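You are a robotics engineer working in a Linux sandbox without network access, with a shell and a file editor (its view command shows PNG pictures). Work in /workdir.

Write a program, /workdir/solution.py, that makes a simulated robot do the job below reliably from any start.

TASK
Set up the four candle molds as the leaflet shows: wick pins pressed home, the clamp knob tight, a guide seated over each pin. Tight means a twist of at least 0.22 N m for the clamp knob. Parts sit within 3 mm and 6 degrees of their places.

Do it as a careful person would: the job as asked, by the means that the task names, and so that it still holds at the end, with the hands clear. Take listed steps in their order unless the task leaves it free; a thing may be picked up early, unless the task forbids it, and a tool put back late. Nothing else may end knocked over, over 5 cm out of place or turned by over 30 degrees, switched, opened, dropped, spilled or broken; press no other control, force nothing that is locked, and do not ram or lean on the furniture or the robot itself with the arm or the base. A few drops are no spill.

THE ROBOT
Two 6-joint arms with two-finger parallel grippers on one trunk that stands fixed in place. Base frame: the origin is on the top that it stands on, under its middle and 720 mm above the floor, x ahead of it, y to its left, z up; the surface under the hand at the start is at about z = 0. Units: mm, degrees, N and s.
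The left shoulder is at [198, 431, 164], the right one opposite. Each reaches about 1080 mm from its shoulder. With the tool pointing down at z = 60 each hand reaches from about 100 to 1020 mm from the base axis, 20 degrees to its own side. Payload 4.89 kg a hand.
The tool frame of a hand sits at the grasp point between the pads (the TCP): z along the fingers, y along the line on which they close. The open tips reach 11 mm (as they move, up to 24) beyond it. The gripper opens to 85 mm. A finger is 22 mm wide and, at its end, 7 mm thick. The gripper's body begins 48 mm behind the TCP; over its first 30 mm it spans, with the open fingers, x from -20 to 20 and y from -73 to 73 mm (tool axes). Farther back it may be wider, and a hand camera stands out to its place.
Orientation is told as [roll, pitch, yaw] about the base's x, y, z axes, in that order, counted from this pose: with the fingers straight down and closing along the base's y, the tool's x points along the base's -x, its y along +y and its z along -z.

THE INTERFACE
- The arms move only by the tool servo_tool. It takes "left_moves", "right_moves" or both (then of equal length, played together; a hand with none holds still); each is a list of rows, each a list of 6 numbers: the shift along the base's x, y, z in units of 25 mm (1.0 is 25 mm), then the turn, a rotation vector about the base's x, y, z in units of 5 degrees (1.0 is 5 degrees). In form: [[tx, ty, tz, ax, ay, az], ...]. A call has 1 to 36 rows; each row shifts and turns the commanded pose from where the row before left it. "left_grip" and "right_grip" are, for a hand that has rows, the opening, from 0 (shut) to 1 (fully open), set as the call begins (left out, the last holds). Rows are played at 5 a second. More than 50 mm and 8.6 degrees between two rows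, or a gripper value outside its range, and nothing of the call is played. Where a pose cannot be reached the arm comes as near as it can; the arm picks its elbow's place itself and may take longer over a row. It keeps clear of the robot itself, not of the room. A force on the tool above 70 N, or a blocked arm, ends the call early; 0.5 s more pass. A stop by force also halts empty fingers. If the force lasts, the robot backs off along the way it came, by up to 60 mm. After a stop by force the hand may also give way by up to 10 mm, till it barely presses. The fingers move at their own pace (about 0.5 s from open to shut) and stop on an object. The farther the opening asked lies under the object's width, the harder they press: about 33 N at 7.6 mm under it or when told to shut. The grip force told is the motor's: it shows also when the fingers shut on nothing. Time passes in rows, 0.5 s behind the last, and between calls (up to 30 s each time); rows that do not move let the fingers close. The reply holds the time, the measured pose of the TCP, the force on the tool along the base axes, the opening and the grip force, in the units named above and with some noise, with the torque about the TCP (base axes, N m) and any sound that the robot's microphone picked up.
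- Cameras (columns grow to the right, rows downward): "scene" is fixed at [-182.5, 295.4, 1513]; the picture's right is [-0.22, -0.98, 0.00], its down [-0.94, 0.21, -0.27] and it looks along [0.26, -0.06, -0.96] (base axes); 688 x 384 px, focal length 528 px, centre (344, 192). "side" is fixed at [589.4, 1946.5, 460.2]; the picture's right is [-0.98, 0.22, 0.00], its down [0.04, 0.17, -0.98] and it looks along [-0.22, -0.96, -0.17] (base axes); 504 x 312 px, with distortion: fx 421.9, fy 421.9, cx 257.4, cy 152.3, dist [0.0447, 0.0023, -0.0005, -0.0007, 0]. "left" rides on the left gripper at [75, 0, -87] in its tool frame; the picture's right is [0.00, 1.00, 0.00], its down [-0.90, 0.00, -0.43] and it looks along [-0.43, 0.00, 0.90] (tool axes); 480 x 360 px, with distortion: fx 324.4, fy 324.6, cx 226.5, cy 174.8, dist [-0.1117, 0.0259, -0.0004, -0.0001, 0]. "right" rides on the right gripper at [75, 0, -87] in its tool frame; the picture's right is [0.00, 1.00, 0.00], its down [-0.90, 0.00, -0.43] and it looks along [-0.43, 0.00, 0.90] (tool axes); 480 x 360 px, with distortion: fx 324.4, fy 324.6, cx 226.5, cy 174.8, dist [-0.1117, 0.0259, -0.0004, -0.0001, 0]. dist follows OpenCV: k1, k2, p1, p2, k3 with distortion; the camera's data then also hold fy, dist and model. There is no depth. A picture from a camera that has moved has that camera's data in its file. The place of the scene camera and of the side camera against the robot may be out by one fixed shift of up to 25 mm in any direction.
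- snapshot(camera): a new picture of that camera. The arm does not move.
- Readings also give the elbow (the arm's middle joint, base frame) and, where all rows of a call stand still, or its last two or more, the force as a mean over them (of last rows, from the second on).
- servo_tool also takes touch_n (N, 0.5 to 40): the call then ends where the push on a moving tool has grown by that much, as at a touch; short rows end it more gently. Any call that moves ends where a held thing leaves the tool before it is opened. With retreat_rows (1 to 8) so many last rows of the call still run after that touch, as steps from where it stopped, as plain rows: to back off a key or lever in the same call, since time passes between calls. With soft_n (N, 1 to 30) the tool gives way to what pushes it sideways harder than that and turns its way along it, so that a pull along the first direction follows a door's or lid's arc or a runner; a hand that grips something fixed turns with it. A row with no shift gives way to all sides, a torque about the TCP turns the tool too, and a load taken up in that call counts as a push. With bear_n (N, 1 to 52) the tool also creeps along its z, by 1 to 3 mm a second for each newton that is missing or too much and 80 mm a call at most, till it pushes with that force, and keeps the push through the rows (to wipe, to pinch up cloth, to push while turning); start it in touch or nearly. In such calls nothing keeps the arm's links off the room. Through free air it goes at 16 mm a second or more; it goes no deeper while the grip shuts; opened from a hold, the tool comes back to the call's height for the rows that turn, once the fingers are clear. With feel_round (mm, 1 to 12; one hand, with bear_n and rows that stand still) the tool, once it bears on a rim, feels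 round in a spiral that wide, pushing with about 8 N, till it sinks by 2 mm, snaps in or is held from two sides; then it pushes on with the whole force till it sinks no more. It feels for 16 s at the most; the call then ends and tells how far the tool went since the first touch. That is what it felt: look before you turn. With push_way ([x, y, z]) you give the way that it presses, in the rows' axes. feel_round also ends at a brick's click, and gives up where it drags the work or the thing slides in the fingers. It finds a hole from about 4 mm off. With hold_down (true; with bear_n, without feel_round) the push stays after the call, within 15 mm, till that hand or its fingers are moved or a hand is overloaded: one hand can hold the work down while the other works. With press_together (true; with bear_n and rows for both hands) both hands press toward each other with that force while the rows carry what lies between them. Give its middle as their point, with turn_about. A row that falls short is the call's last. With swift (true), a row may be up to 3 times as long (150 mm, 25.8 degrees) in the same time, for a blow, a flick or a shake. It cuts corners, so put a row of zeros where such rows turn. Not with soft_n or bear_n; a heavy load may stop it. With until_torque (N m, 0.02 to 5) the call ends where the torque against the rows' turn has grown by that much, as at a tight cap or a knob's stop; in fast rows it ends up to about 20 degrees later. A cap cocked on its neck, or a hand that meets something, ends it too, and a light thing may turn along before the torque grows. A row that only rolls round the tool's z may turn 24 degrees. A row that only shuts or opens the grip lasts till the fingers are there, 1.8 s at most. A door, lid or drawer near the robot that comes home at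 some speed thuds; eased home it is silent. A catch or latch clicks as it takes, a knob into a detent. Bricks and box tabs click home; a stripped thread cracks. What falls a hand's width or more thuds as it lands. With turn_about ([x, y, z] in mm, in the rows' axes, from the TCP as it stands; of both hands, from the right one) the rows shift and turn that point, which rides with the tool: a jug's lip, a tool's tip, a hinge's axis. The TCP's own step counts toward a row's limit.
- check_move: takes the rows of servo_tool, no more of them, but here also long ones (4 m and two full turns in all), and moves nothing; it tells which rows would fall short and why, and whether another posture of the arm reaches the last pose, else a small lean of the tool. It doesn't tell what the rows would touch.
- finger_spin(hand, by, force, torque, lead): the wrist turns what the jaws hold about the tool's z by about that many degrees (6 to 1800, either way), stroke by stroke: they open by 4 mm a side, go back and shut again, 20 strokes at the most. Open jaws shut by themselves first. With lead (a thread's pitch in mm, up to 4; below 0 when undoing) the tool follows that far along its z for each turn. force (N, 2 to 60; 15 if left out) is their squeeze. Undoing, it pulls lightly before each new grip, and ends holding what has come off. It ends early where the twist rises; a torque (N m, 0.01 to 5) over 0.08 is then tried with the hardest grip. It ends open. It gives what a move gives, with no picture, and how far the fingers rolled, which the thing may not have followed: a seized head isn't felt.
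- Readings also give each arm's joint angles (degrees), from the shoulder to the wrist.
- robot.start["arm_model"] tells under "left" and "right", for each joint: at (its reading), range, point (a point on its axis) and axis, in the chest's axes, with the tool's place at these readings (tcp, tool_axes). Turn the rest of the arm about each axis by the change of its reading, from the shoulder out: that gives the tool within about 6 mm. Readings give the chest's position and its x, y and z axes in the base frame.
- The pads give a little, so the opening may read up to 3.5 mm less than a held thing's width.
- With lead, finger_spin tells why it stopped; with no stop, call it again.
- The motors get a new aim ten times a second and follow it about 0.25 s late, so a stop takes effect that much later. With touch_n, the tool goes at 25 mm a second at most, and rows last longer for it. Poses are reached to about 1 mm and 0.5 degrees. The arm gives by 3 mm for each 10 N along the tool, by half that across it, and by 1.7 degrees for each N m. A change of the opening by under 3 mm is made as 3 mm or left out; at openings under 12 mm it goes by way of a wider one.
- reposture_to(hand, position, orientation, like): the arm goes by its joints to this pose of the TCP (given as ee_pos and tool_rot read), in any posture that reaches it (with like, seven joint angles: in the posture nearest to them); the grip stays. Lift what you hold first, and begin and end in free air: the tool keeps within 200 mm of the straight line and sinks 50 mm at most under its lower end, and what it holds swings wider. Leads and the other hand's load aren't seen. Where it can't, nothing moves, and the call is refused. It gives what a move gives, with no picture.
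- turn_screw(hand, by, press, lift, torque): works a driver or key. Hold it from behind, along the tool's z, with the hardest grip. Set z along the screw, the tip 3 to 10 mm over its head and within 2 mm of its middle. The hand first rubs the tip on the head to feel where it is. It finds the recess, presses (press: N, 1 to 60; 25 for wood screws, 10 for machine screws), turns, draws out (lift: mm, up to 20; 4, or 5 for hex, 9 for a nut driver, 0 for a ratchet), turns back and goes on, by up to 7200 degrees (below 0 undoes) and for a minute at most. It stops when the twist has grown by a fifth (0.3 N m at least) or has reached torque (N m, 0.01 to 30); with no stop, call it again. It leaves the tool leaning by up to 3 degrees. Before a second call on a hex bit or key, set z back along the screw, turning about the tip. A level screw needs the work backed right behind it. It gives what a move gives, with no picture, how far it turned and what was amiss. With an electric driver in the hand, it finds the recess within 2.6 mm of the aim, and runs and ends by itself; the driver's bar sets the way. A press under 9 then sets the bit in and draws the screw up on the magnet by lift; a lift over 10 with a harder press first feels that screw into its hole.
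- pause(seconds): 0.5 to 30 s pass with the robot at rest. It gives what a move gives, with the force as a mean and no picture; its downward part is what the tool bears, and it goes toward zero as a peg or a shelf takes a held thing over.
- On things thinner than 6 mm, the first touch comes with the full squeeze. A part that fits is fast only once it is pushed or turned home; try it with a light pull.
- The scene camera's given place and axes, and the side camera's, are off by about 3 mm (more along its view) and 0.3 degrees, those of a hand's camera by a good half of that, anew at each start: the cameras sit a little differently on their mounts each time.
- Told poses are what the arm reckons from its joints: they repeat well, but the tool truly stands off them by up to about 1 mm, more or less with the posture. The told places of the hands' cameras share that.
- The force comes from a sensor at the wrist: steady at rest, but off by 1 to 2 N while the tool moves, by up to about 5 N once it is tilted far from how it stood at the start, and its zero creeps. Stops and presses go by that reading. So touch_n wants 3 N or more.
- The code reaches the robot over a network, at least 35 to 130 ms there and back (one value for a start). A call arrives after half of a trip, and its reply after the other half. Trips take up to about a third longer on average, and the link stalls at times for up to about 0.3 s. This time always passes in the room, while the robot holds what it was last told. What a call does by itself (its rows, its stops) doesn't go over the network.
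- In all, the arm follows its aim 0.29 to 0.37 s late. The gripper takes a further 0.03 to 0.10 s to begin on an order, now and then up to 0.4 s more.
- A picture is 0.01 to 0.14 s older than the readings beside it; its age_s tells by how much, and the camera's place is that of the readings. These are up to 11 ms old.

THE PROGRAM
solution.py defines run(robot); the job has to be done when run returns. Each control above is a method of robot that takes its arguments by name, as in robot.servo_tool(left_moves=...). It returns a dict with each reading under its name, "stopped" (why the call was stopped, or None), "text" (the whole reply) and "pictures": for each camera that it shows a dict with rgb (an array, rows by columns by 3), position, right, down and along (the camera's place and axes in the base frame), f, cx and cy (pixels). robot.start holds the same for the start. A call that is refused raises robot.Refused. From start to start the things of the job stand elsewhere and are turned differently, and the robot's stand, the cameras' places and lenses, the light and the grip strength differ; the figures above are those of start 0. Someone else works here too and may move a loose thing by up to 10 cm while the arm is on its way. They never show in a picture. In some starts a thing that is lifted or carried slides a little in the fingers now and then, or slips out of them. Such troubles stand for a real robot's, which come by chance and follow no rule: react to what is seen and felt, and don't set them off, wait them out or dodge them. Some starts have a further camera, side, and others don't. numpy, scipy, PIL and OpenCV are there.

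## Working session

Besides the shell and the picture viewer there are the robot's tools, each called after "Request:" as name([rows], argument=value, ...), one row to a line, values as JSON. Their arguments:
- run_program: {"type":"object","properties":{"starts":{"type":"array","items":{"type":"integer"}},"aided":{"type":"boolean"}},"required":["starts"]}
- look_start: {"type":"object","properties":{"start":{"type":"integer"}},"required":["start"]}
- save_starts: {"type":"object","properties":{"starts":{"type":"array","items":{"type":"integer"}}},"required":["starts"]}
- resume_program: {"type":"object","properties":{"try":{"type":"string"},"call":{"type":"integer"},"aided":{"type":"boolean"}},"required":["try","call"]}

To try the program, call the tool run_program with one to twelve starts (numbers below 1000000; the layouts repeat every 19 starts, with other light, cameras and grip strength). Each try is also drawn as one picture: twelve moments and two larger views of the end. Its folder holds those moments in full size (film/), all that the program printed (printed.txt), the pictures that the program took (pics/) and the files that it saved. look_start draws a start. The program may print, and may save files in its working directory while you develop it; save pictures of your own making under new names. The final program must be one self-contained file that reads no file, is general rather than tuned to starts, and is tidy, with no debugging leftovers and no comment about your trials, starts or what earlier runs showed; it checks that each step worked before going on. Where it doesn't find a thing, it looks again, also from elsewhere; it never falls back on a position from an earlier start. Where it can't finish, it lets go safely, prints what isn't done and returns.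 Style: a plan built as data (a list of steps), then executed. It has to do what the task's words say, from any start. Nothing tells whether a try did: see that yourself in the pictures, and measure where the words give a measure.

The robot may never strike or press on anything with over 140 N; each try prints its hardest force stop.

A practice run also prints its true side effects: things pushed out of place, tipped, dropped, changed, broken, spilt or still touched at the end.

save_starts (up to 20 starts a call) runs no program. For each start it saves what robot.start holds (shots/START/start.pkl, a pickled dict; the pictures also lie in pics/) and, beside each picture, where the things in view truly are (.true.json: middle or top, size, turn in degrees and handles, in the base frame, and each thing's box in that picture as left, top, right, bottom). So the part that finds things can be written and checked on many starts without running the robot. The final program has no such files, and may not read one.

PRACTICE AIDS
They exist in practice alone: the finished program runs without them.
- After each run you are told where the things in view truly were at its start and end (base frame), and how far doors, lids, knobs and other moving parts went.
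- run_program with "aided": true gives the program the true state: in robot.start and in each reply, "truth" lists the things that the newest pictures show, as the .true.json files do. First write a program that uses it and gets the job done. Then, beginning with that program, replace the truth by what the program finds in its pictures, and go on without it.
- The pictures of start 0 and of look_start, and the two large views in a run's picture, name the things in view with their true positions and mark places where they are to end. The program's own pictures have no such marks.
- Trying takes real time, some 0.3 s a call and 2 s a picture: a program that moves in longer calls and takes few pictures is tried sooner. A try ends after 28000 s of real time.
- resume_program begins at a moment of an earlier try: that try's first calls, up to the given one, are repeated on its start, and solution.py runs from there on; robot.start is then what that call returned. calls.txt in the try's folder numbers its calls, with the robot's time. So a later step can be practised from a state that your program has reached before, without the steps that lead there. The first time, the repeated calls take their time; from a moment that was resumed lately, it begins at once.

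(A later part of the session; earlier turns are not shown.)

```bash
cd /workdir; cat src/50_* src/55_* src/60_*
```

```text
# ---------------------------------------------------------------------------
# Finding parts: the pictures are laid flat on the table and searched for each
# part's marks; where these show, the part's shape is fitted.
# ---------------------------------------------------------------------------

TABLE_FRONT, TABLE_BACK, TABLE_HALF = -60.0, 630.0, 700.0    # the part of the table that is searched
PITCH = 2.5
LEAFLET_HALF, LEAFLET_LENGTH, LEAFLET_LEAN = 210.0, 303.0, 27.7
LEAFLET = Shape([Solid(brick((0, 1), (-LEAFLET_HALF, LEAFLET_HALF), (0, LEAFLET_LENGTH)), "paper")])


def evidence(views, material, points):
    """From 1 where the points show the material to -1 where they show another; 0 where they are hidden."""
    total, weights = np.zeros((2, *points.shape[:2]), np.float32)
    for view in views:
        steepness = np.maximum(view.eye[2] - points[..., 2], 0) / length(points - view.eye)
        weight = view.sees(points) * (steepness ** 10 + 0.002)
        total += weight * (2 * view.read(view.material(material), view.pixels(points)).clip(0, 1) - 1)
        weights += weight
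    return total / (weights + 1e-6)


def plane(pose, xs, ys):
    """A grid of points in a pose's own x and y."""
    return apply(pose, np.stack(np.meshgrid(xs, ys, [0.0], indexing="ij"), -1)[:, :, 0])


def marked_places(rest, views, region, level):
    """The places (score, pose) in a region at which the marks show, the plainest first."""
    xs, ys = (np.arange(low, high, PITCH) for low, high in region)
    maps = [evidence(views, mark.material, plane(shift(z=level + mark.height), xs, ys)) for mark in rest.marks]
    size = max(length(np.array(mark.half)) + mark.radius for mark in rest.marks)
    span = np.arange(-int(size / PITCH) - 4, int(size / PITCH) + 5) * PITCH
    yaws = np.arange(0, rest.period or 1, min(15, 400 / size))
    scores = np.zeros((len(yaws), len(xs), len(ys)), np.float32)
    for score, yaw in zip(scores, yaws):
        for mark, shown in zip(rest.marks, maps):
            inside, band = mark.zones(plane(turn(z=-yaw), span, span)[..., :2])
            for layer, kernel in ((shown, inside / inside.sum()), (np.maximum(shown, 0), band / -band.sum())):
                score += cv2.filter2D(layer, -1, kernel, borderType=cv2.BORDER_CONSTANT) / len(maps)
    best, places = scores.max(0), []
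    while best.max() >= 0.22 and len(places) < 25:
        i, j = np.unravel_index(best.argmax(), best.shape)
        place = shift(xs[i], ys[j], level) @ turn(z=yaws[scores[:, i, j].argmax()])
        if level or evidence(views, "table", circle(size + 12, 0, xs[i], ys[j])[None]).clip(0, 1).mean() > 0.25:
            places.append((float(best[i, j]), place))
        best[np.hypot(*np.meshgrid(xs - xs[i], ys - ys[j], indexing="ij")) < max(25, 0.9 * size)] = -1
    return places


def share_in_view(shape, pose, view):
    return view.sees(apply(pose, shape.corners)).mean()


def refit(kind, shape, pose, views, slack, turns=(0,)):
    """Fits a part's level place, and its turn about the vertical, to the picture that shows it best."""
    views = sorted(views, key=lambda view: -share_in_view(shape, pose, view) ** 4 / length(view.eye - place_of(pose)))
    pivot = shift(*kind.middle(pose))
    slacks = (slack, slack, 0, 0, 0, slack if kind.period or 3 < tilt_of(pose) < 177 else 0)
    fits = []
    for view in views[:3]:
        reach = max(3.0, slack * view.focal[0] / length(view.eye - place_of(pose)))
        fits += [fit_shape(shape, pivot @ turn(z=yaw) @ inverse(pivot) @ pose, [view], slacks,
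                           (reach, max(3.0, reach / 2), 3, 2, 2), pivot) for yaw in turns]
        if any(fit.merit > 0.7 for fit in fits):
            break
    return max(fits, key=lambda fit: fit.merit)


def sightings(kind, views, region, level=0.0):
    """The poses at which parts of a kind rest in a region, the surest first."""
    found = []
    for rest in kind.rests:
        for score, place in marked_places(rest, views, region, level) if rest.marks else ():
            pose = place @ rest.attitude
            fit = refit(kind, kind.shape_at(pose), pose, views, 5.0, (0, *rest.lookalikes))
            log("   sighting", kind.name, kind.rests.index(rest), round(score, 2), desc(place), round(fit.match, 2), round(fit.seen, 2), level=2)  #dev
            if fit.merit > 0.45 and score + fit.merit > 1.05:
                found.append((score + fit.merit, fit.pose))
    poses = []
    for _, pose in sorted(found, key=lambda entry: -entry[0]):
        if all(length(kind.middle(pose) - kind.middle(other)) > 30 for other in poses):
            poses.append(pose)
    return poses


def leaflet_pose(views):
    """Where the leaflet's lower edge stands, facing the robot at the back of the table; None if it isn't seen.

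    Also how many of that edge's ends the pictures show.
    """
    xs, ys = np.arange(400.0, 740.0, 4.0), np.arange(-700.0, 700.0, 4.0)
    paper, best, pose = evidence(views, "paper", plane(shift(z=3), xs, ys)), 0.45, None
    for yaw in range(-20, 21, 2):
        x, y, _ = np.moveaxis(plane(turn(z=-yaw), np.arange(-112, 113, 4), np.arange(-240, 241, 4)), 2, 0)
        sheet = (abs(x - 10) < 10) & (abs(y) < LEAFLET_HALF)
        around = (abs(x) < 20) & (abs(y) < LEAFLET_HALF + 24) & ~sheet
        scores = sum(cv2.filter2D(layer, -1, kernel, borderType=cv2.BORDER_CONSTANT)
                     for layer, kernel in ((paper, sheet / sheet.sum()), (paper.clip(0, 1), around / -around.sum())))
        if scores.max() > best:
            i, j = np.unravel_index(scores.argmax(), scores.shape)
            best, pose = scores.max(), shift(xs[i], ys[j]) @ turn(z=yaw) @ turn(y=LEAFLET_LEAN)
    if pose is None:
        return None, 0
    fit = fit_shape(LEAFLET, pose, views, (5, 10, 0, 0, 0, 2), (10, 6, 3, 3))
    corners = apply(fit.pose, brick((0,), (-LEAFLET_HALF, LEAFLET_HALF), (10,)))
    log("   leaflet", desc(pose), desc(fit.pose), round(best, 2), round(fit.match, 2))  #dev
    return fit.pose, np.count_nonzero(sum(view.sees(corners, 10) for view in views))


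def table_span(views):
    """How far to the right the table is sure to reach, and how far it may reach to the left."""
    ys = np.arange(-1100.0, 1100.0, 5.0)
    shown = evidence(views, "table", plane(np.eye(4), np.arange(100.0, 620.0, 5.0), ys)).mean(0)
    middles = np.arange(-300.0, 305.0, 5.0)
    scores = np.array([shown[abs(ys - middle) < TABLE_HALF].sum() for middle in middles])
    middle = middles[scores > scores.max() - 1.0].max()
    return middle - TABLE_HALF, middle + TABLE_HALF
# ---------------------------------------------------------------------------
# Locating a part that may lie in any way, from pictures taken all round it.
# ---------------------------------------------------------------------------

def strays(view, kind, floors):
    """From 1 where a picture shows the kind's material on one of these levels to -1 where it shows another.

    In front of anything else that is known, the material proves nothing.
    """
    plain = (np.abs(view.surface[..., 2:] - floors) < 0.5).any(-1).astype(np.uint8)
    shown = 2 * view.material(kind.material) - 1
    return np.where(cv2.erode(plain, np.ones((7, 7), np.uint8)), shown, np.minimum(shown, 0)) * (view.blind == 0)


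def stray_places(view, image, kind):
    """Where the patches of an image of strays lie that are large enough for the kind."""
    count, labels, boxes, _ = cv2.connectedComponentsWithStats((image > 0).astype(np.uint8))
    size = np.ptp(kind.shape.corners, axis=0).max()
    for label in range(1, count):
        if boxes[label, 4] >= 25:
            place = np.median(view.surface[labels == label], 0)
            if length(boxes[label, 2:4]) * length(place - view.eye) / view.focal[0] > 0.35 * size:
                yield place


def backing(views, images, points):
    """How well the pictures agree that these points belong to a stray part, from -1 to 1."""
    return np.mean([np.prod(view.sample(image, points), 0) for view, image in zip(views, images)], 0)


def filling(shape, count, random):
    """Points spread through a shape, most of them near its skin."""
    volumes = np.array([ConvexHull(solid.corners).volume for solid in shape.solids])
    points = []
    for index in random.choice(len(volumes), 2 * count, p=volumes / volumes.sum()):
        first, second = random.choice(shape.solids[index].corners, 2, replace=False)
        points.append(first + random.uniform(0.05, 0.95) * (second - first))
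    bores = [rim for rim in shape.rims if rim.other_end is not None]
    return np.array([point for point in points
                     if all(length((point - rim.centre)[:2]) > rim.radius for rim in bores)][:count])


def backed_poses(kind, views, images, place, most=14):
    """Different poses near a place in which a part would fill what the images show, the likeliest first."""
    random, span = np.random.default_rng(0), np.arange(-140.0, 141.0, 3.5)
    xs, ys, zs = np.meshgrid(span + place[0], span + place[1], np.arange(2.0, 140.0, 3.5))
    grid = np.stack([xs, ys, zs], -1).reshape(-1, 3)
    scores = backing(views, images, grid)
    if scores.max() < 0.3:
        return []
    seeds, points = grid[scores > 0.6 * scores.max()], filling(kind.shape, 60, random) - kind.shape.middle
    middles, others = seeds[random.integers(len(seeds), size=(2, 1200))]
    axes = others - middles + random.normal(0, 0.5, middles.shape)
    turns = Rotation.from_euler("ZYZ", np.c_[np.arctan2(axes[:, 1], axes[:, 0]), np.arccos(axes[:, 2] / length(axes)),
                                             random.uniform(0, 2 * np.pi, len(axes))]).as_matrix()
    scores = np.full(len(middles), -np.inf)
    for scale in (0.0, *np.geomspace(7.0, 0.7, 24)):
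        moved = middles + random.normal(0, scale / 2, middles.shape)
        turned = Rotation.from_rotvec(random.normal(0, scale / length(points).max(), middles.shape)).as_matrix() @ turns
        spread = points @ turned.swapaxes(1, 2) + moved[:, None]
        trial = np.where(spread[..., 2] < 0, -1.0, backing(views, images, spread)).mean(1)
        better = trial > scores
        middles[better], turns[better], scores[better] = moved[better], turned[better], trial[better]
        best = np.argsort(-scores)[:max(250, int(0.85 * len(scores)))]
        middles, turns, scores = middles[best], turns[best], scores[best]
    poses = np.tile(np.eye(4), (len(scores), 1, 1))
    poses[:, :3, :3], poses[:, :3, 3] = turns, middles - turns @ kind.shape.middle
    log("   backed", kind.name, len(seeds), scores[:3].round(2), level=2)  #dev
    different = []
    for pose in poses[scores > max(0.15, scores[0] - 0.35)]:
        if len(different) < most and all((misfit(pose, other, kind.period) > (8, 8, 18, 18)).any() for other in different):
            different.append(pose)
    return different


def fit_freely(kind, pose, views):
    """Fits a part's whole pose; for a round part, the turn about its axis stays."""
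    for slack, reaches in ((6, (10, 6, 4)), (2, (3, 2, 2))):
        fit = fit_shape(kind.shape, pose, views, (slack, slack, slack, 2 * slack, 2 * slack, 2 * slack * (kind.period > 0)),
                        reaches, pose @ shift(*kind.shape.middle))
        pose = fit.pose
    return fit


def is_possible(kind, pose, others):
    """Whether a part can lie so among these things: borne by something, and not sunk into it."""
    if any(other.kind is kind and length(other.middle - kind.middle(pose)) < 12 for other in others):
        return False
    points = apply(pose, filling(kind.shape, 200, np.random.default_rng(0)))
    gap = gap_to_blocks(np.c_[points, np.zeros(len(points))],
                        [item for other in others for item in other.kind.blocks(other.pose)])
    lowest = apply(pose, kind.shape.corners)[:, 2].min()
    return lowest > -4 and gap > -12 and (lowest < 4 or gap < 7)


def settled(kind, pose):
    """A fitted pose made exact where the part lies on the table; a round part gets its y level."""
    if not kind.period and 2.5 < tilt_of(pose) < 177.5:
        pose = pose @ turn(z=np.degrees(np.arctan2(pose[2, 1], pose[2, 0])))
    if tilt_of(pose) < 2.5 and abs(pose[2, 3]) < 3:
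        return shift(*place_of(pose)[:2]) @ turn(z=yaw_of(pose))
    lowest = apply(pose, kind.shape.corners)[:, 2].min()
    return shift(z=-min(lowest, 0.0)) @ pose
# ---------------------------------------------------------------------------
# The bench: what is known of it, and the two arms' travel over it.
# ---------------------------------------------------------------------------

# Postures (heading, reach, height) in which an arm waits while the other works.
PARKING = [(-110, 400, 460), (-70, 380, 460), (-150, 400, 460), (-40, 400, 460), (-20, 380, 480), (-5, 380, 480),
           (-10, 600, 480), (-10, 330, 600), (15, 600, 500)]
# The back of the table, where other things stand, and the wall behind it.
BACK = [block(np.eye(4), (640, 900), (-2000, 2000), (0, 135)), block(np.eye(4), (790, 900), (-2000, 2000), (0, 1500))]
FOOT, MAST_FOOT = Solid(drum(78, 0, 135)), Solid(drum(50, 0, 70))
BALL = np.r_[circle(0.7, -0.7, corners=8), circle(1, 0, corners=8), circle(0.7, 0.7, corners=8), [UP, -UP]]


class NoWay(Trouble):
    """An arm can't get to a pose."""


class Bench:
    def __init__(self, robot):
        self.robot = robot
        self.arms = [Arm(robot, "left"), Arm(robot, "right")]
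        self.things = [Thing(kind) for kind in KINDS for _ in range(kind.count)]
        self.base, self.rack = self.of(base)[0], self.of(rack)[0]
        self.leaflet = None
        self.span = (-530.0, 900.0)     # of the table in y
        body = self.arms[1].body(self.arms[1].pose)[0]
        self.side = min(self.span[0] - 60, (body[:, 1] - body[:, 3]).min() - 20)    # the room is free as far as this y
        self.views = []                 # the pictures of the survey
        self.doubts = []                # places that have to be looked at closely
        self.shunned = []               # tool poses at which a hand has met something
        self.reviewed = False

    def other(self, arm):
        return self.arms[arm is self.arms[0]]

    def of(self, kind, *states):
        return [thing for thing in self.things if thing.kind is kind and (thing.state in states or not states)]

    def lost(self):
        return [thing for thing in self.things if thing.state == "lost"]

    def standing(self):
        return [thing for thing in self.things if thing.state in ("loose", "fitted")]

    def fitted(self, kind, site):
        return next((thing for thing in self.of(kind, "fitted") if thing.site == site), None)

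    def imagined(self, *members):
        """A copy of the bench on which to try things out in thought, and the copies of these arms or things."""
        twins = {thing: copy.copy(thing) for thing in self.things} | {arm: ImaginedArm(arm) for arm in self.arms}
        bench = copy.copy(self)
        bench.things, bench.arms = [twins[thing] for thing in self.things], [twins[arm] for arm in self.arms]
        bench.base, bench.rack = twins[self.base], twins[self.rack]
        for thing in bench.things:
            thing.carrier = twins.get(thing.carrier)
        for arm in bench.arms:
            arm.held = twins.get(arm.held)
        return bench, *(twins[member] for member in members)

    def without(self, *things):
        """The bench as it would be with some things gone."""
        bench, *gone = self.imagined(*things)
        bench.things = [thing for thing in bench.things if thing not in gone]
        return bench

    def shape_of(self, thing):
        """A thing's shape together with all that sits in it."""
        shape = thing.shape
        for other in self.standing():
            if other.carrier is thing:
                shape += (other.shape.hiding() if other.kind is pin else other.shape).moved(other.relative)
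        if thing is self.base:
            shape = sum((rim for site, rim in enumerate(OPEN_POCKETS) if not self.fitted(seal, site)), shape)
        return shape

    def solids(self, ignore=None):
        """What is known to stand on the table, each solid with its pose, but for one thing and what sits in it."""
        fixtures = [(FOOT, shift(*arm.kinematics.shoulder[:2])) for arm in self.arms] + [(MAST_FOOT, np.eye(4))]
        if self.leaflet is not None:
            fixtures.append((LEAFLET.solids[0], self.leaflet))
        return fixtures + [(solid, thing.pose) for thing in self.standing() for solid in thing.shape.solids
                           if ignore is None or ignore not in (thing, thing.carrier)]

    def on_table(self, points):
        x, y = points[..., 0], points[..., 1]
        return (TABLE_FRONT < x) & (x < TABLE_BACK) & (self.span[0] < y) & (y < self.span[1])

    def shuns(self, pose):
        return any(length(place_of(pose) - place_of(other)) < 20 and length(rotation_between(pose, other)) < 25
                   for other in self.shunned)

    def mishap(self, pose, what):
        """The trouble to raise where a hand has met something on its way to a pose."""
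        self.shunned.append(pose)
        self.doubts.append(place_of(pose) * (1, 1, 0))
        return Trouble(what)

    def blocks(self, ignore=()):
        if self.leaflet is None:
            leaflet = block(shift(500) @ turn(y=LEAFLET_LEAN), (0, 30), (-2000, 2000), (0, LEAFLET_LENGTH))
        else:
            leaflet = block(self.leaflet, (0, 30), (-LEAFLET_HALF - 2, LEAFLET_HALF + 2), (0, LEAFLET_LENGTH))
        return (BACK + [block(np.eye(4), (-900, 900), (-2000, self.side), (0, 1500)), leaflet]
                + [item for thing in self.standing() if thing not in ignore for item in thing.kind.blocks(thing.pose)])

    def space(self, arm, opening=None, ignore=(), other_at=None):
        """The room for an arm; unless the other's pose is given, that one is taken to make way."""
        other = self.other(arm)
        return Space(arm, self.blocks(ignore), other.column() if other_at is None else other.body(other_at),
                     arm.opening if opening is None else opening, arm.load())

    def parkings(self, arm):
        """The poses in which this arm can wait clear of the room."""
        space = self.space(arm)
        poses = arm.kinematics.poses(np.array([(*posture, 0, 0, posture[0] / 3) for posture in PARKING], float))
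        return (pose for pose in poses if space.room(pose) >= 0)

    def go(self, arm, pose, opening=None, then=()):
        """Brings the hand to a pose; the other arm first makes way for that and for the poses to follow."""
        other = self.other(arm)
        alone = self.space(arm, opening)
        if alone.room(pose, near=True) < 0 or alone.way(arm.aim, pose) is None:
            raise NoWay(f"the {arm.name} hand has no room where it is to go")
        for attempt in range(2):
            for parked in itertools.chain([other.aim], self.parkings(other)):
                space = self.space(arm, opening, other_at=parked)
                if Space(arm, [], space.other, space.opening, space.load).room([pose, *then], near=True) < 0:
                    continue
                legs = space.way(arm.aim, pose)
                aside = [] if parked is other.aim else legs and self.space(other, other_at=arm.aim).way(other.aim, parked)
                if legs and aside is not None:
                    if aside:
                        other.follow(aside)
                    return self.arrive(arm, legs, opening, then)
            if attempt == 0:
                self.park(arm)
        raise NoWay(f"the {arm.name} arm finds no clear way")

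    def arrive(self, arm, legs, opening, then):
        """Runs along legs; where work is to follow, the last one down among the parts is felt along."""
        above, pose = legs[-1](np.array([0.0, 1.0]))
        guarded = len(then) > 0 and above[2, 3] > pose[2, 3] + 15
        arm.follow(legs[:-1] if guarded else legs, opening)
        if guarded and arm.play(along(legs[-1], 5, 4)[1:], touch_n=10):
            arm.follow([straight(arm.aim, above)])
            raise self.mishap(then[0], f"the {arm.name} hand met something on its way down")
        arm.settle(pose)

    def can_go(self, arm, pose, then=(), opening=None):
        bench, arm = self.imagined(arm)
        try:
            bench.go(arm, pose, opening, then)
        except NoWay:
            return False
        return True

    def park(self, arm):
        space = self.space(arm, other_at=self.other(arm).aim)
        legs = next(filter(None, (space.way(arm.aim, pose) for pose in self.parkings(arm))), None)
        if legs:
            arm.follow(legs)

    def look(self, arm):
        """A picture from the hand's camera, without the robot."""
        reply = self.robot.snapshot(camera=arm.name)
        LOG["truth"] = reply.get("truth")  #dev
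        picture = reply["pictures"][arm.name]
        if arm.tint is None:
            arm.tint = table_tint(picture)
        view, other = View(picture, arm.tint, arm.mount), self.other(arm)
        links = arm.kinematics.links(arm.kinematics.postures(arm.pose), checked=False)
        spheres = np.r_[links["column"][0], links["upper arm"][0], other.body(other.pose)[0]]
        spheres = spheres[(spheres[:, 2] > 130) & (spheres[:, 3] > 14) & (view.local(spheres[:, :3])[:, 2] > 0)]
        view.blind = (view.silhouette([apply(arm.pose, body) for body in finger_bodies(arm.opening)], 4)
                      | view.silhouette([sphere[:3] + sphere[3] * BALL for sphere in spheres])
                      | view.silhouette([item.corners for item in MAST[1:]]))
        view.arm = arm
        keep(self, arm, view, picture)  #dev
        return view
```

```bash
cd /workdir; cat src/65_* src/75_*
```

```text
# ---------------------------------------------------------------------------
# Looking the table over, checking on what is known, and searching for what is lost.
# ---------------------------------------------------------------------------

# Where the hands' cameras look over the table from: (arm, x, y, z, the tool's yaw, its lean).
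VIEWPOINTS = [(0, 400, 400, 520, 0, 25), (0, 330, 620, 420, 35, 45), (0, 300, 170, 480, 0, 42),
              (1, 400, -400, 520, 0, 25), (1, 300, -170, 480, 0, 42), (1, 300, 0, 470, 0, -12),
              (1, 230, -60, 450, -90, 10), (1, 420, -150, 420, 45, 45), (1, 300, -330, 480, -90, -10),
              (1, 330, -330, 480, -55, -5), (0, 230, 60, 450, 90, 10), (0, 420, 150, 420, -45, 45),
              (0, 290, 470, 480, 90, 0), (0, 300, 300, 470, 0, -12), (1, 300, -300, 470, 0, -12)]
FIRST_ROUND = 6     # so many of them are always taken
# Where they look at one place from: (the camera's distance, its height, the tool's lean).
RINGS, OVERHEAD = [(175, 245, -10), (150, 380, 4)], (-50, 430, 25)
CAMERA_IN_TOOL = (75.0, 0.0, -87.0)


def seeing_from(x, y, z, yaw, lean):
    """The tool's pose that has its camera at this place."""
    return tool_at(x, y, z, yaw, lean) @ shift(*np.negative(CAMERA_IN_TOOL))


def nearest_arms(bench, place):
    return sorted(bench.arms, key=lambda arm: length((arm.kinematics.shoulder - place)[:2]))


def unladen(view):
    """A view without what its own hand holds."""
    arm = view.arm
    return view.without(arm.held.kind.shape.mask(arm.pose @ arm.grip, view, 5)) if arm.held else view


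def look_from(bench, arm, pose):
    """A picture taken with the hand at a pose; None if it can't get there."""
    opening = arm.opening if arm.held else FULL_OPENING
    if bench.space(arm, opening).room(pose) < 0:
        return None
    try:
        bench.go(arm, pose)
    except NoWay:
        return None
    if arm.opening < opening - 3:
        arm.stay(3, opening)
    return unladen(bench.look(arm))


def look_round(bench, place, rings, most):
    """Pictures of a place from different sides."""
    views, yaws = [], []
    arms = sorted(nearest_arms(bench, place), key=lambda arm: arm.held is not None)
    for (distance, height, lean), arm in itertools.product(rings, arms):
        poses = {yaw: seeing_from(*apply(shift(*place) @ turn(z=yaw), (-distance, 0, height)), yaw, lean)
                 for yaw in range(0, 360, 30)}
        while poses and len(views) < most:
            yaw = min(poses, key=lambda yaw: twist_cost(arm, poses[yaw]))
            pose = poses.pop(yaw)
            if all(abs(wrap(yaw - other)) > 75 for other in yaws) and (view := look_from(bench, arm, pose)):
                views.append(view)
                yaws.append(yaw)
    return views


def twist_cost(arm, pose):
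    """Grows as the wrist has to turn far, or near to its stops."""
    now, then = arm.kinematics.postures(np.array([arm.pose, pose]))[:, 5]
    return np.nan_to_num(abs(then - now) / 30 + max(0.0, abs(then) - 140) / 3, nan=100.0)


def take_stock(bench):
    """Works out from the survey's pictures where the parts rest."""
    for thing in bench.things:
        thing.put("lost", None)
    for kind in KINDS:
        views = bench.views
        covers = [(LEAFLET, bench.leaflet), (BASE, bench.base.pose)]
        for shape, pose in [cover for cover in covers if cover[1] is not None]:
            views = [view.without(shape.mask(pose, view)) for view in views]
        poses = [pose for pose in sightings(kind, views, ((TABLE_FRONT - 30, TABLE_BACK), bench.span))
                 if is_free(bench, kind, pose)]
        for thing, pose in zip(bench.of(kind), poses):
            thing.put("loose", pose)
    stock_rack(bench)


def is_free(bench, kind, pose):
    """Whether a part at this pose is on the table, and not under the leaflet."""
    middle = kind.middle(pose)
    x, y, _ = (-1, 0, 0) if bench.leaflet is None else apply(inverse(bench.leaflet), middle)
    return bench.on_table(middle) and (x < 0 or abs(y) > LEAFLET_HALF + 10)


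def stock_rack(bench):
    for thing, slot in zip(bench.of(pin), RACK_SLOTS):
        if thing.pose is None and bench.rack.state == "loose":
            thing.put("loose", bench.rack.pose @ slot, bench.rack)


def is_surveyed(bench):
    return bench.leaflet is not None and len(bench.views) >= FIRST_ROUND


def survey(bench):
    """Looks over the table from one place after another until the leaflet and all the parts are seen."""
    for index, *camera in VIEWPOINTS:
        view = look_from(bench, bench.arms[index], seeing_from(*camera))
        if view is None:
            continue
        bench.views.append(view)
        bench.span = table_span(bench.views)
        bench.side = min(bench.side, bench.span[0] - 60)
        leaflet, ends = leaflet_pose(bench.views)
        if ends == 2 or len(bench.views) >= FIRST_ROUND:
            bench.leaflet = leaflet
        if is_surveyed(bench):
            take_stock(bench)
        log("  looked", view.arm.name, len(bench.views), "lost:", [thing.kind.name for thing in bench.lost()] * is_surveyed(bench), bench.span, ends)  #dev
        if not bench.lost():
            return


def is_calibrated(bench, index):
    return bench.arms[index].calibrated


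def calibrate(bench, index):
    """Learns how a hand's camera sits on its mount by looking at the base from all round."""
    arm, (x, y, _) = bench.arms[index], place_of(bench.base.pose)
    poses = [tool_at(x, y, height, yaw) for yaw, height in zip(range(-180, 180, 72), (320, 175, 175, 320, 175))]
    poses.sort(key=lambda pose: arm.kinematics.postures(pose)[0, 5])
    views = list(filter(None, (look_from(bench, arm, pose) for pose in poses)))
    if len(views) < 3:
        raise Trouble(f"the {arm.name} camera can't be brought round the base")
    fit = fit_shape(bench.shape_of(bench.base), bench.base.pose, views, (10, 10, 0, 0, 0, 5), (12, 8, 4, 2, 2),
                    mount_slack=(3, 3, 3, 0.3, 0.3, 0.3))
    log("  mount", arm.name, len(views), desc(fit.mount), desc(fit.pose), round(fit.match, 2))  #dev
    if not fit.good(0.7):
        raise loss(bench.base)
    arm.mount, arm.calibrated = arm.mount @ fit.mount, True
    bench.base.put("loose", fit.pose)
    for view in bench.views:
        if view.arm is arm:
            view.pose = view.pose @ fit.mount
    for thing in bench.standing():
        if thing.carrier is None and thing is not bench.base:
            fit = refit(thing.kind, thing.shape, thing.pose, bench.views, 4.0)
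            if fit.good(0.5):
                thing.put("loose", fit.pose)


def loss(thing):
    """The trouble to raise where a thing is not at its place."""
    thing.put("lost", thing.pose)
    return Trouble(f"the {thing.kind.name} is not where it should be")


def sight(bench, thing, view, slack):
    """Whether a picture shows a thing within some slack of its pose; a loose thing's pose is corrected."""
    fit = refit(thing.kind, bench.shape_of(thing), thing.pose, [view.among(bench.solids(thing))], slack)
    log("  sight", thing.kind.name, desc(inverse(thing.pose) @ fit.pose), round(fit.match, 2), round(fit.seen, 2))  #dev
    if not fit.good(0.55 if tilt_of(thing.pose) < 3 and thing is not bench.base else 0.45, 0.1):
        return False
    if thing.state == "fitted":
        return (misfit(fit.pose, thing.pose, thing.kind.period) < (3, 3, 5, 5)).all()
    thing.put("loose", fit.pose)
    return True


def is_exposed(bench, thing):
    """Whether a thing shows on its own, and could have been moved on its own."""
    if thing.state == "loose":
        return thing.carrier is None
    covers = {seal: bench.fitted(pin, thing.site), tube: bench.fitted(plate, None), plate: bench.fitted(knob, None)}
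    return thing.kind is not pin and not covers.get(thing.kind)


def locate(bench, kind, views, place):
    """The pose of a part of this kind that the pictures show near a place and that is not known yet, or None."""
    region = [(centre - 200, centre + 200) for centre in place[:2]]
    if not kind.holds:
        poses = sightings(kind, views, region)
        if kind is base and bench.fitted(plate, None):
            rise = bench.fitted(plate, None).relative[2, 3]
            poses += [shift(z=-rise) @ pose for pose in sightings(plate, views, region, rise)]
        return next(iter(poses), None)
    views = [view.among(bench.solids()) for view in views]
    images = [strays(view, kind, floors(bench)) for view in views]
    guesses = sightings(kind, views, region)[:kind.count] + backed_poses(kind, views, images, place)
    over = shift(*kind.shape.middle) @ turn(x=180) @ shift(*-kind.shape.middle)
    guesses += [pose @ over for pose in guesses[:5] if kind is not pin]
    fits = [fit_freely(kind, pose, views) for pose in guesses]
    for fit in sorted(fits, key=lambda fit: fit.points * (0.5 - fit.match))[:5]: log("   fit", kind.name, desc(fit.pose), round(tilt_of(fit.pose)), round(fit.match, 2), round(fit.seen, 2), fit.points, is_possible(kind, fit.pose, bench.standing()))  #dev
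    fits = [fit for fit in fits if fit.good(0.55, 0.25) and is_possible(kind, fit.pose, bench.standing())
            and is_free(bench, kind, fit.pose)]
    return settled(kind, max(fits, key=lambda fit: fit.points * (fit.match - 0.4)).pose) if fits else None


def floors(bench):
    """The heights of the plain, level tops on which a part may lie."""
    return np.array([0.0, 18.0] + [thing.pose[2, 3] + 5 for thing in bench.of(plate, "fitted")])


def lodge(bench, thing, pose):
    """Notes where a thing was found; one that lies on its seat counts as fitted."""
    kind = thing.kind
    if not kind.holds and thing.pose is not None:
        pose = aligned(pose, thing.pose, kind.period)
    if kind is pin and tilt_of(pose) > 90:
        pose = pose @ END_OVER_END
    log("  found", kind.name, desc(pose), round(tilt_of(pose)), truth_near(kind, pose))  #dev
    thing.put("loose", pose)
    thing.fast = False
    stock_rack(bench)
    for slot in RACK_SLOTS if kind is pin and bench.rack.state == "loose" else ():
        if (misfit(pose, bench.rack.pose @ slot, 0) < (4, 30, 6, 1)).all():
            thing.put("loose", bench.rack.pose @ slot, bench.rack)
    for site in FITTINGS[kind].sites if kind.holds and has_base(bench) else ():
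        seat = aligned(seat_of(bench, kind, site), pose, kind.period)
        if not bench.fitted(kind, site) and (misfit(pose, seat, kind.period) < FITTINGS[kind].leeway).all():
            thing.put("fitted", pose if kind is knob else seat, bench.base, site)


def examine(bench, place):
    """Looks at a place from all round: checks on the things known near it, and locates lost ones."""
    log("  examine", place.round())  #dev
    among_pins = bench.of(pin, "fitted") and length((place - bench.base.middle)[:2]) < 100
    views = look_round(bench, np.r_[place[:2], 70 if among_pins else 25], RINGS, 4)
    if not views:
        return
    for thing in bench.standing():
        if length((thing.middle - place)[:2]) < 180 and is_exposed(bench, thing):
            showing = [view for view in views if share_in_view(thing.shape, thing.pose, view) > 0.8]
            if len(showing) > 1 and not any(sight(bench, thing, view, 4.0) for view in showing):
                print(loss(thing))
    for kind in KINDS:
        for thing in bench.of(kind, "lost"):
            pose = locate(bench, kind, views, place)
            if pose is None:
                break
            lodge(bench, thing, pose)


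def clues(bench):
    """Places at which lost things may be: where they were last, then where pictures from above show something."""
    last = [thing.middle for thing in bench.lost() if thing.pose is not None]
    yield from last
    centre = last[0] if last else np.zeros(3)
    sweep = sorted(VIEWPOINTS, key=lambda viewpoint: length(viewpoint[1:3] - centre[:2]))
    for view in filter(None, itertools.chain(
            (view for place in last for view in look_round(bench, place * (1, 1, 0), [OVERHEAD], 2)),
            (look_from(bench, bench.arms[index], seeing_from(*camera)) for index, *camera in sweep))):
        for kind in KINDS:
            if bench.of(kind, "lost"):
                view = view.among(bench.solids())
                image = strays(view, kind, floors(bench)) * bench.on_table(view.surface)
                for place in sorted(stray_places(view, image, kind), key=lambda place: length(place - centre))[:3]:
                    if bench.of(kind, "lost"):
                        yield place


def has_base(bench):
    return bench.base.state != "lost"


def all_found(bench):
    return not bench.lost() and not bench.doubts


def search(bench):
    """Examines one place after another until nothing is lost."""
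    examined = []
    while bench.doubts:
        examined.append(bench.doubts.pop())
        examine(bench, examined[-1])
    for place in clues(bench) if bench.lost() else ():
        if all(length((place - other)[:2]) > 50 for other in examined):
            examined.append(place)
            examine(bench, place)
        if not bench.lost():
            return
    if bench.lost():
        raise Trouble("not found: " + ", ".join(thing.kind.name for thing in bench.lost()))
# ---------------------------------------------------------------------------
# Making room. A shoulder passes lower over the table than the pins will stand,
# so a base that lies under its sweep is first drawn out by one of its pockets.
# ---------------------------------------------------------------------------

SHOULDER_SWEEP = 222.0


def move_away(bench, thing, helps=lambda after, moved: True):
    move = None
    for righting in (thing.kind is not pin, False) if is_portable(thing) else ():
        move = move or removal(bench, thing, helps, righting)
    if move is None:
        raise Trouble(f"the {thing.kind.name} can't be taken out of the way")
    carry_out(bench, *move)


def on_base(bench):
    """What has fallen on the base, but for pins, which go from there straight to their seats."""
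    def reach(thing):
        return np.abs(apply(inverse(bench.base.pose) @ thing.pose, thing.kind.shape.corners)[:, :2]).max(1).min()

    return [thing for thing in bench.standing()
            if is_portable(thing) and thing.kind is not pin and has_base(bench) and reach(thing) < 78]


def is_base_clear(bench):
    return not on_base(bench)


def clear_base(bench):
    move_away(bench, max(on_base(bench), key=lambda thing: thing.middle[2]))


def shoulder_room(bench, pose):
    """How far the pins of a base at this pose would stand outside the shoulders' sweep."""
    return min(apart(pose @ shift(x, y), shift(*arm.kinematics.shoulder))
               for x, y in POCKETS for arm in bench.arms) - SHOULDER_SWEEP


def has_room(bench):
    return bench.base.pose is not None and (bool(bench.of(seal, "fitted")) or shoulder_room(bench, bench.base.pose) >= 0)


def in_the_way(bench, offset):
    """The things that the base would meet if it slid by an offset."""
    spheres = np.vstack([base.spheres(shift(*share * offset) @ bench.base.pose) for share in (0.5, 1.0)])
    return [thing for thing in bench.standing()
            if thing is not bench.base and gap_to_blocks(spheres, thing.kind.blocks(thing.pose)) < 12]


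def draw_base_out(bench):
    offsets = [next((offset for offset in np.outer(range(6, 130, 2), way)
                     if shoulder_room(bench, shift(*offset) @ bench.base.pose) > 8), None) for way in circle(1, 0, corners=24)]
    offset = min((offset for offset in offsets if offset is not None), key=lambda offset: length(offset) + sum(
        15 if is_portable(thing) else 200 for thing in in_the_way(bench, offset)))
    for thing in in_the_way(bench, offset):
        move_away(bench, thing, lambda after, moved: moved not in in_the_way(after, offset))
    site = max(range(len(POCKETS)), key=lambda site: bench.base.pose[:2, :2] @ POCKETS[site] @ offset[:2])
    slack = offset * 22 / length(offset)
    for arm, aside in itertools.product(nearest_arms(bench, bench.base.middle), (0, 20, -20, 40, -40)):
        hook = bench.base.pose @ tool_at(*POCKETS[site], 13.5 + tip_depth(0), 225 + 90 * site + aside)
        end = shift(*offset + slack) @ hook
        if bench.space(arm, 0, [bench.base]).room(along(straight(hook, end), 10, 5), near=True) >= 0 \
                and bench.can_go(arm, shift(z=30) @ hook, [hook, end], 0):
            break
    else:
        raise Trouble("no hand can draw the mold base out")
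    log("draw base", arm.name, offset)  #dev
    bench.go(arm, shift(z=30) @ hook, 0, [hook, end])
    met = arm.feel_to(hook, TOUCH)
    if not met:
        arm.play([*along(straight(hook, end), 3, 5)[1:], end, end, shift(*offset) @ hook])
        bench.base.put("loose", shift(*offset) @ bench.base.pose)
    arm.follow([straight(arm.aim, shift(z=130) @ arm.aim)])
    arm.stay(3, FULL_OPENING)
    if not sight(bench, bench.base, bench.look(arm), 10.0):
        raise loss(bench.base)
```

```bash
cd /workdir; cat src/70_*
```

```text
# ---------------------------------------------------------------------------
# Choosing how to take a part and where to put it; taking it and putting it down.
# ---------------------------------------------------------------------------

TOUCH = 6.0                 # N
WIDE, NARROW = 24.0, 11.0   # by how much the open fingers exceed a part's width
MOST_SLANT = 73.0


def step_back(kind, hold, grip):
    """The move along the tool that brings the tips well clear of a part that sits so in the fingers."""
    return shift(z=apply(grip, kind.shape.corners)[:, 2].min() - tip_depth(hold.width) - 28)


@dataclass
class Choice:
    arm: Arm
    thing: Thing
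    hold: Hold
    grasp: np.ndarray       # the tool's pose in the part's frame
    up: np.ndarray          # the part's own direction that is to point up when it is put down
    opening: float

    @property
    def pose(self):
        return self.thing.pose @ self.grasp

    @property
    def hover(self):
        return self.pose @ step_back(self.thing.kind, self.hold, inverse(self.grasp))

    def room(self, bench):
        """The room that the hand has to spare as it closes, and on its way in."""
        closed = bench.space(self.arm, self.hold.width, [self.thing]).room(self.pose, near=True)
        if closed < 0:
            return closed
        way_in = along(straight(self.hover, self.pose), 15, 5)
        return bench.space(self.arm, self.opening, [self.thing]).room(way_in, near=True)


def slants(grasps, ups):
    """How awkward grasps are while these directions point up; one with the camera underneath counts for more."""
    camera, closing, fingers = np.degrees(np.arcsin(np.einsum("nij,ni->jn", grasps[:, :3, :3], ups).clip(-1, 1)))
    return (90 + fingers) * np.where(camera < -8, 1.3, 1.0) + abs(closing)


def raised(kind, hold, grasp, ups):
    """The grasp with the tips kept above the part's underside, whichever of these directions points up."""
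    for up in ups:
        lack = (kind.shape.corners @ up).min() + 2 - (apply(grasp, hold.tips) @ up).min()
        way = up - grasp[:3, 1] * (up @ grasp[:3, 1])
        grasp = shift(*max(lack, 0.0) * way / (way @ up)) @ grasp
    return grasp


def grips(thing, holds, tilt):
    """Groups of (hold, grasp, up) by which a part can be taken as it lies and be put down at a tilt of 0, 90 or
    180 degrees; those with the steepest tool first."""
    groups, now = collections.defaultdict(list), thing.pose[2, :3]
    for index, hold in enumerate(holds):
        backs = -hold.grasps[:, :3, 2]
        if tilt == 90:
            ups = backs * (1, 1, 0) / (length(backs[:, :2])[:, None] + 1e-9)
        else:
            ups = np.outer(np.sign(backs[:, 2]) if thing.kind is pin else np.full(len(backs), 1 - tilt / 90), UP)
        worst = np.maximum(slants(hold.grasps, np.tile(now, (len(ups), 1))), slants(hold.grasps, ups))
        for slant, grasp, up in zip(*(values[worst < MOST_SLANT] for values in (worst, hold.grasps, ups))):
            groups[round(slant / 10), index].append((grasp, up))
    for (_, index), group in sorted(groups.items()):
        hold = holds[index]
        clear = [(raised(thing.kind, hold, grasp, (now, up)), grasp, up) for grasp, up in group]
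        yield [(hold, new, up) for new, old, up in clear if length(place_of(new) - place_of(old)) < 12.5]


def choices(bench, arm, thing, holds, tilt):
    """Ways for this arm to take a part with room for the hand, the best few of each group."""
    for group in grips(thing, holds, tilt):
        ranked = []
        for hold, grasp, up in group:
            for extra in () if bench.shuns(thing.pose @ grasp) else (WIDE, NARROW):
                choice = Choice(arm, thing, hold, grasp, up, min(FULL_OPENING, hold.width + extra))
                room = choice.room(bench)
                if room >= 0:
                    ranked.append((twist_cost(arm, choice.pose) - min(room, 12) - extra, choice))
                    break
        yield from (choice for _, choice in sorted(ranked, key=lambda entry: entry[0])[:3])


def seize(arm, choice):
    """Notes that the fingers hold the part, which they have brought to their middle."""
    thing = choice.thing
    arm.held, arm.hold, arm.grip, arm.snapped = thing, choice.hold, inverse(arm.pose) @ thing.pose, False
    arm.grip[1, 3] = inverse(choice.grasp)[1, 3]
    up = choice.up
    if thing.kind is pin and up[2] < 0:
        arm.grip, up = arm.grip @ END_OVER_END, UP
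    if thing.kind is pin and choice.hold is not pin.holds[0]:
        up = -arm.grip[2, :3] * (1, 1, 0) / length(arm.grip[2, :2])
    arm.attitude = thing.kind.resting(up)
    thing.put("held", thing.pose)


def lift(arm, choice):
    """Raises the part between the fingers out of whatever it sits in."""
    rise = 45 if choice.thing.carrier else 20
    seize(arm, choice)
    arm.follow([straight(arm.aim, shift(z=rise) @ arm.aim)])


def grasps(bench, thing, holds, most, tilt=0):
    """The ways to take a part that an arm can get to and away from, each with the bench and the arm as they would
    then be."""
    for arm in nearest_arms(bench, thing.middle):
        for choice in itertools.islice(choices(bench, arm, thing, holds, tilt), most):
            laden, hand, part = bench.imagined(arm, thing)
            try:
                laden.go(hand, choice.hover, choice.opening, [choice.pose])
            except NoWay:
                continue
            hand.play([choice.pose], choice.hold.width)
            lift(hand, replace(choice, thing=part))
            if laden.space(hand, other_at=laden.other(hand).aim).open_exits(hand.aim, 1):
                yield choice, laden, hand


def placing(bench, arm, seat, rise, period, facing=None, attitude=np.eye(4)):
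    """A tool pose that puts the held part on a seat, turned by any multiple of a period, and that the arm can
    come down to from rise above it; if possible, with the tool's yaw near facing. None if there is none."""
    ranked, tool = [], attitude @ inverse(arm.grip)
    for angle in range(0, 360, period or 15):
        if not period and facing is not None:
            angle += facing - yaw_of(seat @ tool @ TOOL_DOWN)
        pose = seat @ turn(z=angle) @ tool
        if np.isfinite(arm.kinematics.postures(pose)).all() and not bench.shuns(pose):
            aside = 0 if facing is None else abs(wrap(yaw_of(pose @ TOOL_DOWN) - facing))
            ranked.append((twist_cost(arm, pose) + aside / 8, pose))
    space = bench.space(arm, arm.hold.width + NARROW + 2)
    clear = (pose for _, pose in sorted(ranked, key=lambda entry: entry[0])
             if space.room(along(straight(shift(z=2) @ pose, shift(z=rise) @ pose), 15, 5), near=True) >= 0
             and can_leave(bench, arm, pose))
    return next((pose for pose in itertools.islice(clear, 3) if bench.can_go(arm, shift(z=rise) @ pose, [pose])), None)


def laying(bench, arm, spot):
    """A tool pose that puts the held part down on a spot of the table, or None."""
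    return placing(bench, arm, spot, 25, 0, attitude=arm.attitude)


def can_leave(bench, arm, pose):
    """Whether the hand could get away after letting go at a pose."""
    after, hand = bench.imagined(arm)
    hand.play([pose])
    thing = hand.held
    let_go(hand, "loose", pose @ hand.grip)
    return (after.space(hand, ignore=[thing]).passable(straight(shift(z=2) @ pose, hand.aim), near=True)
            and bool(after.space(hand).open_exits(hand.aim, 1)))


def free_spots(bench, thing):
    """Places on the table with room for a hand all round the part, those on its way to the base first."""
    blocks = bench.blocks([thing]) + MAST
    radius = length(thing.kind.spheres(np.eye(4))[:, :2]).max()
    spots = [shift(x, y) for x in range(150, 540, 15) for y in range(-480, 490, 15)]
    taken = [thing.pose, *bench.shunned]
    for spot in sorted(spots, key=lambda spot: apart(spot, thing.pose) + 0.5 * apart(spot, bench.base.pose)):
        if (min(apart(spot, shift(*arm.kinematics.shoulder)) for arm in bench.arms) > 290
                and apart(spot, bench.base.pose) > 165 + radius and min(apart(spot, other) for other in taken) > 70
                and gap_to_blocks(beads(place_of(spot), place_of(spot) + 100 * UP, radius, 5), blocks) > 32):
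            taken.append(spot)
            yield spot


def close_on(bench, choice):
    """Closes the fingers on a part, looking at it from above and again when they are round it."""
    arm, thing, hold = choice.arm, choice.thing, choice.hold
    seen = thing.carrier or thing
    log("take", thing.kind.name, arm.name, desc(choice.pose @ TOOL_DOWN), thing.kind.holds.index(hold), choice.opening, choice.up.round(1), arm.reply["clock"])  #dev
    bench.go(arm, choice.hover, choice.opening, [choice.pose])
    if not sight(bench, seen, bench.look(arm), 8.0):
        raise loss(seen)
    if apart(arm.aim, choice.hover) > 25 or choice.room(bench) < -1.5:
        raise Trouble(f"the {thing.kind.name} has to be taken another way")
    arm.settle(choice.hover)
    try:
        if arm.feel_to(choice.pose, TOUCH):
            raise bench.mishap(choice.pose, f"the fingers met something beside the {thing.kind.name}")
        arm.settle(choice.pose)
        if not sight(bench, seen, bench.look(arm), 2.5):
            raise loss(seen)
        arm.settle(choice.pose)
        if thing.kind is pin and tilt_of(thing.pose) > 60:
            arm.feel_to(shift(z=-4) @ arm.aim, 4.0, 1.0)
        arm.stay(3, hold.squeeze)
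        log("  closed", arm.opening, arm.reply[arm.name + "_finger_force"], arm.force, desc(arm.pose @ TOOL_DOWN))  #dev
        if not max(hold.squeeze + 1.0, hold.width - 8.0) < arm.opening < hold.width + 2.5:
            raise loss(thing)
    except Trouble:
        arm.stay(3, choice.opening)
        arm.follow([straight(arm.aim, choice.hover)])
        raise


def take(bench, choice):
    close_on(bench, choice)
    lift(choice.arm, choice)


def check_grip(arm, view):
    """Corrects, from a picture, how the part sits in the fingers: a little aside, or else slid and swung."""
    kind = arm.held.kind
    if kind is pin:
        return
    shape, pose = kind.shapes[0], arm.pose @ arm.grip
    if kind is seal:
        shape = shape.moved(inverse(arm.grip) @ np.diag([1, min(1, (arm.opening + 1.5) / 54), 1, 1]) @ arm.grip)
    pads = arm.pose @ shift(z=tip_depth(arm.opening) - arm.hold.depth)
    twist = 2.0 * (kind.period > 0)
    firm = fit_shape(shape, pose, [view], (2, 1, 0, 0, 0, twist), (4, 2, 2), pads)
    slid = [fit_shape(shape, shift(z=-drop) @ pose, [view], (0.3, 1, 5, 1, 6, twist), (10, 6, 3, 2, 2),
                      shift(z=-drop) @ pads) for drop in (0, 7, 14, 21)]
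    fit = max([firm, *slid], key=lambda fit: fit.match + 0.2 * (fit is firm))
    log("  in hand" if fit is firm else "  in hand SLID", desc(inverse(pads) @ fit.pose @ inverse(pose) @ pads), round(firm.match, 2), [round(fit.match, 2) for fit in slid], arm.opening)  #dev
    if fit.good(0.42):
        arm.grip = inverse(arm.pose) @ fit.pose


def let_go(arm, state, pose, carrier=None, site=None):
    """Opens the fingers and draws the hand back."""
    thing, arm.held = arm.held, None
    thing.put(state, pose, carrier, site)
    arm.stay(3, arm.hold.width + NARROW + 2)
    arm.follow([straight(arm.aim, arm.aim @ step_back(thing.kind, arm.hold, arm.grip))])


def set_aside(bench, arm, spots=()):
    """Puts the held part on one of these spots, or else on any free one; unless it stands, it has to be found again."""
    spots = itertools.chain(spots, itertools.islice(free_spots(bench, arm.held), 15))
    goal = next((goal for goal in (laying(bench, arm, spot) for spot in spots) if goal is not None), None)
    if goal is None:
        raise Trouble(f"there is no room to put the {arm.held.kind.name} down")
    log("set aside", desc(goal @ arm.grip), desc(goal @ TOOL_DOWN))  #dev
    bench.go(arm, shift(z=25) @ goal, then=[goal])
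    arm.feel_to(shift(z=-5) @ goal, 4.0, 2.0)
    pose = arm.pose @ arm.grip
    log("  put at", desc(pose))  #dev
    if tilt_of(pose) < 5 and abs(pose[2, 3]) < 4 and arm.held.kind is not pin:
        let_go(arm, "loose", shift(*place_of(pose)[:2]) @ turn(z=yaw_of(pose)))
    else:
        let_go(arm, "lost", pose)


def removal(bench, thing, helps=lambda after, moved: True, righting=True):
    """A way to take a part and a spot to put it on, such that the bench would then be one that helps.

    Righting, a part on its side is stood up, and one that is upside down is laid on its side.
    """
    tilt, refusals = 90 * max(0, round(tilt_of(thing.pose) / 90) - righting), collections.Counter()
    spots = list(itertools.islice(free_spots(bench, thing), 12))
    for choice, laden, hand in grasps(bench, thing, thing.kind.holds, 12, tilt):
        for index, spot in enumerate(spots):
            goal = laying(laden, hand, spot) if refusals[hand.name, index] < 3 else None
            refusals[hand.name, index] += 1
            if goal is not None:
                after, moved = bench.imagined(thing)
                moved.put("loose", settled(thing.kind, goal @ hand.grip))
                if helps(after, moved):
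                    return choice, spot
                refusals.update({(arm.name, index): 3 for arm in bench.arms})
    return None


def carry_out(bench, choice, spot=None):
    """Takes a part and, if a spot is given, puts it there."""
    take(bench, choice)
    if spot is not None:
        set_aside(bench, choice.arm, [spot])


@dataclass
class Errand:
    """Getting a part of a kind to a seat, to which it comes down from rise above.

    Each of its plans gives the first move toward that, as a choice and a spot, or None.
    """
    kind: Kind
    seat: np.ndarray
    rise: float
    facing: float = None

    def parts(self, bench):
        return sorted(bench.of(self.kind, "loose"), key=lambda thing: length((thing.middle - place_of(self.seat))[:2]))

    def goal(self, bench, arm):
        """The tool's pose on the seat, if this hand holds a part in such a way that it can get there."""
        if arm.held and arm.held.kind is self.kind and (arm.hold is self.kind.holds[0] or self.kind is pin):
            return placing(bench, arm, self.seat, self.rise, self.kind.period, self.facing)
        return None

    def direct(self, bench, things=None):
        """Takes a part such that it can go straight to the seat; only a pin may be held at a slant for that."""
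        things = things or self.parts(bench)
        options = [(thing, self.kind.holds[:1], 3) for thing in things if tilt_of(thing.pose) < 3]
        options += [(thing, self.kind.holds[1:], 12) for thing in things if self.kind is pin]
        for option in sorted(options, key=lambda option: option[0].carrier is not None):
            for choice, laden, hand in grasps(bench, *option):
                if self.goal(laden, hand) is not None:
                    return choice, None
        return None

    def relayed(self, bench, things=None):
        """Stands a part where it can be taken directly, or lays one that is upside down on its side."""
        def helps(after, moved):
            return tilt_of(moved.pose) > 45 or self.direct(after, [moved])

        things = [] if self.kind is pin else things or self.parts(bench)
        return next(filter(None, (removal(bench, thing, helps) for thing in things)), None)

    def shifted(self, bench):
        """Moves a fallen part, as it lies, to where one of those two will do."""
        def helps(after, moved):
            return self.direct(after, [moved]) or self.relayed(after, [moved])

        fallen = [thing for thing in self.parts(bench) if tilt_of(thing.pose) > 45]
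        return next(filter(None, (removal(bench, thing, helps, righting=False) for thing in fallen)), None)

    def next_move(self, bench):
        return self.direct(bench) or self.relayed(bench) or self.shifted(bench)

    def cleared(self, bench):
        """Moves one of the other things that are in the way."""
        def nearness(other):
            return min([apart(other.pose, self.seat) - 80]
                       + [length(other.middle - thing.middle) for thing in self.parts(bench)])

        others = sorted((thing for thing in bench.standing() if is_portable(thing) and thing.kind is not self.kind),
                        key=nearness)[:6]
        if not self.next_move(bench.without(*others)):
            return None
        for other in others[::-1]:
            fewer = [thing for thing in others if thing is not other]
            if fewer and self.next_move(bench.without(*fewer)):
                others = fewer
        moves = (removal(bench, other, lambda after, _: len(others) > 1 or self.next_move(after), righting=False)
                 for other in others)
        return next(filter(None, moves), None)


def is_portable(thing):
    return thing.state == "loose" and thing.carrier is None and bool(thing.kind.holds)


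def fetch(bench, errand):
    """Gets a part into a hand that can put it on the seat; returns that arm and the tool's pose there."""
    for _ in range(8):
        for arm in bench.arms:
            goal = errand.goal(bench, arm)
            if goal is not None:
                return arm, goal
            if arm.held:
                set_aside(bench, arm)
        if bench.lost():
            search(bench)
        move = errand.next_move(bench) or errand.cleared(bench)
        if move is None:
            break
        carry_out(bench, *move)
    raise Trouble(f"no {errand.kind.name} can be brought to its place")
```

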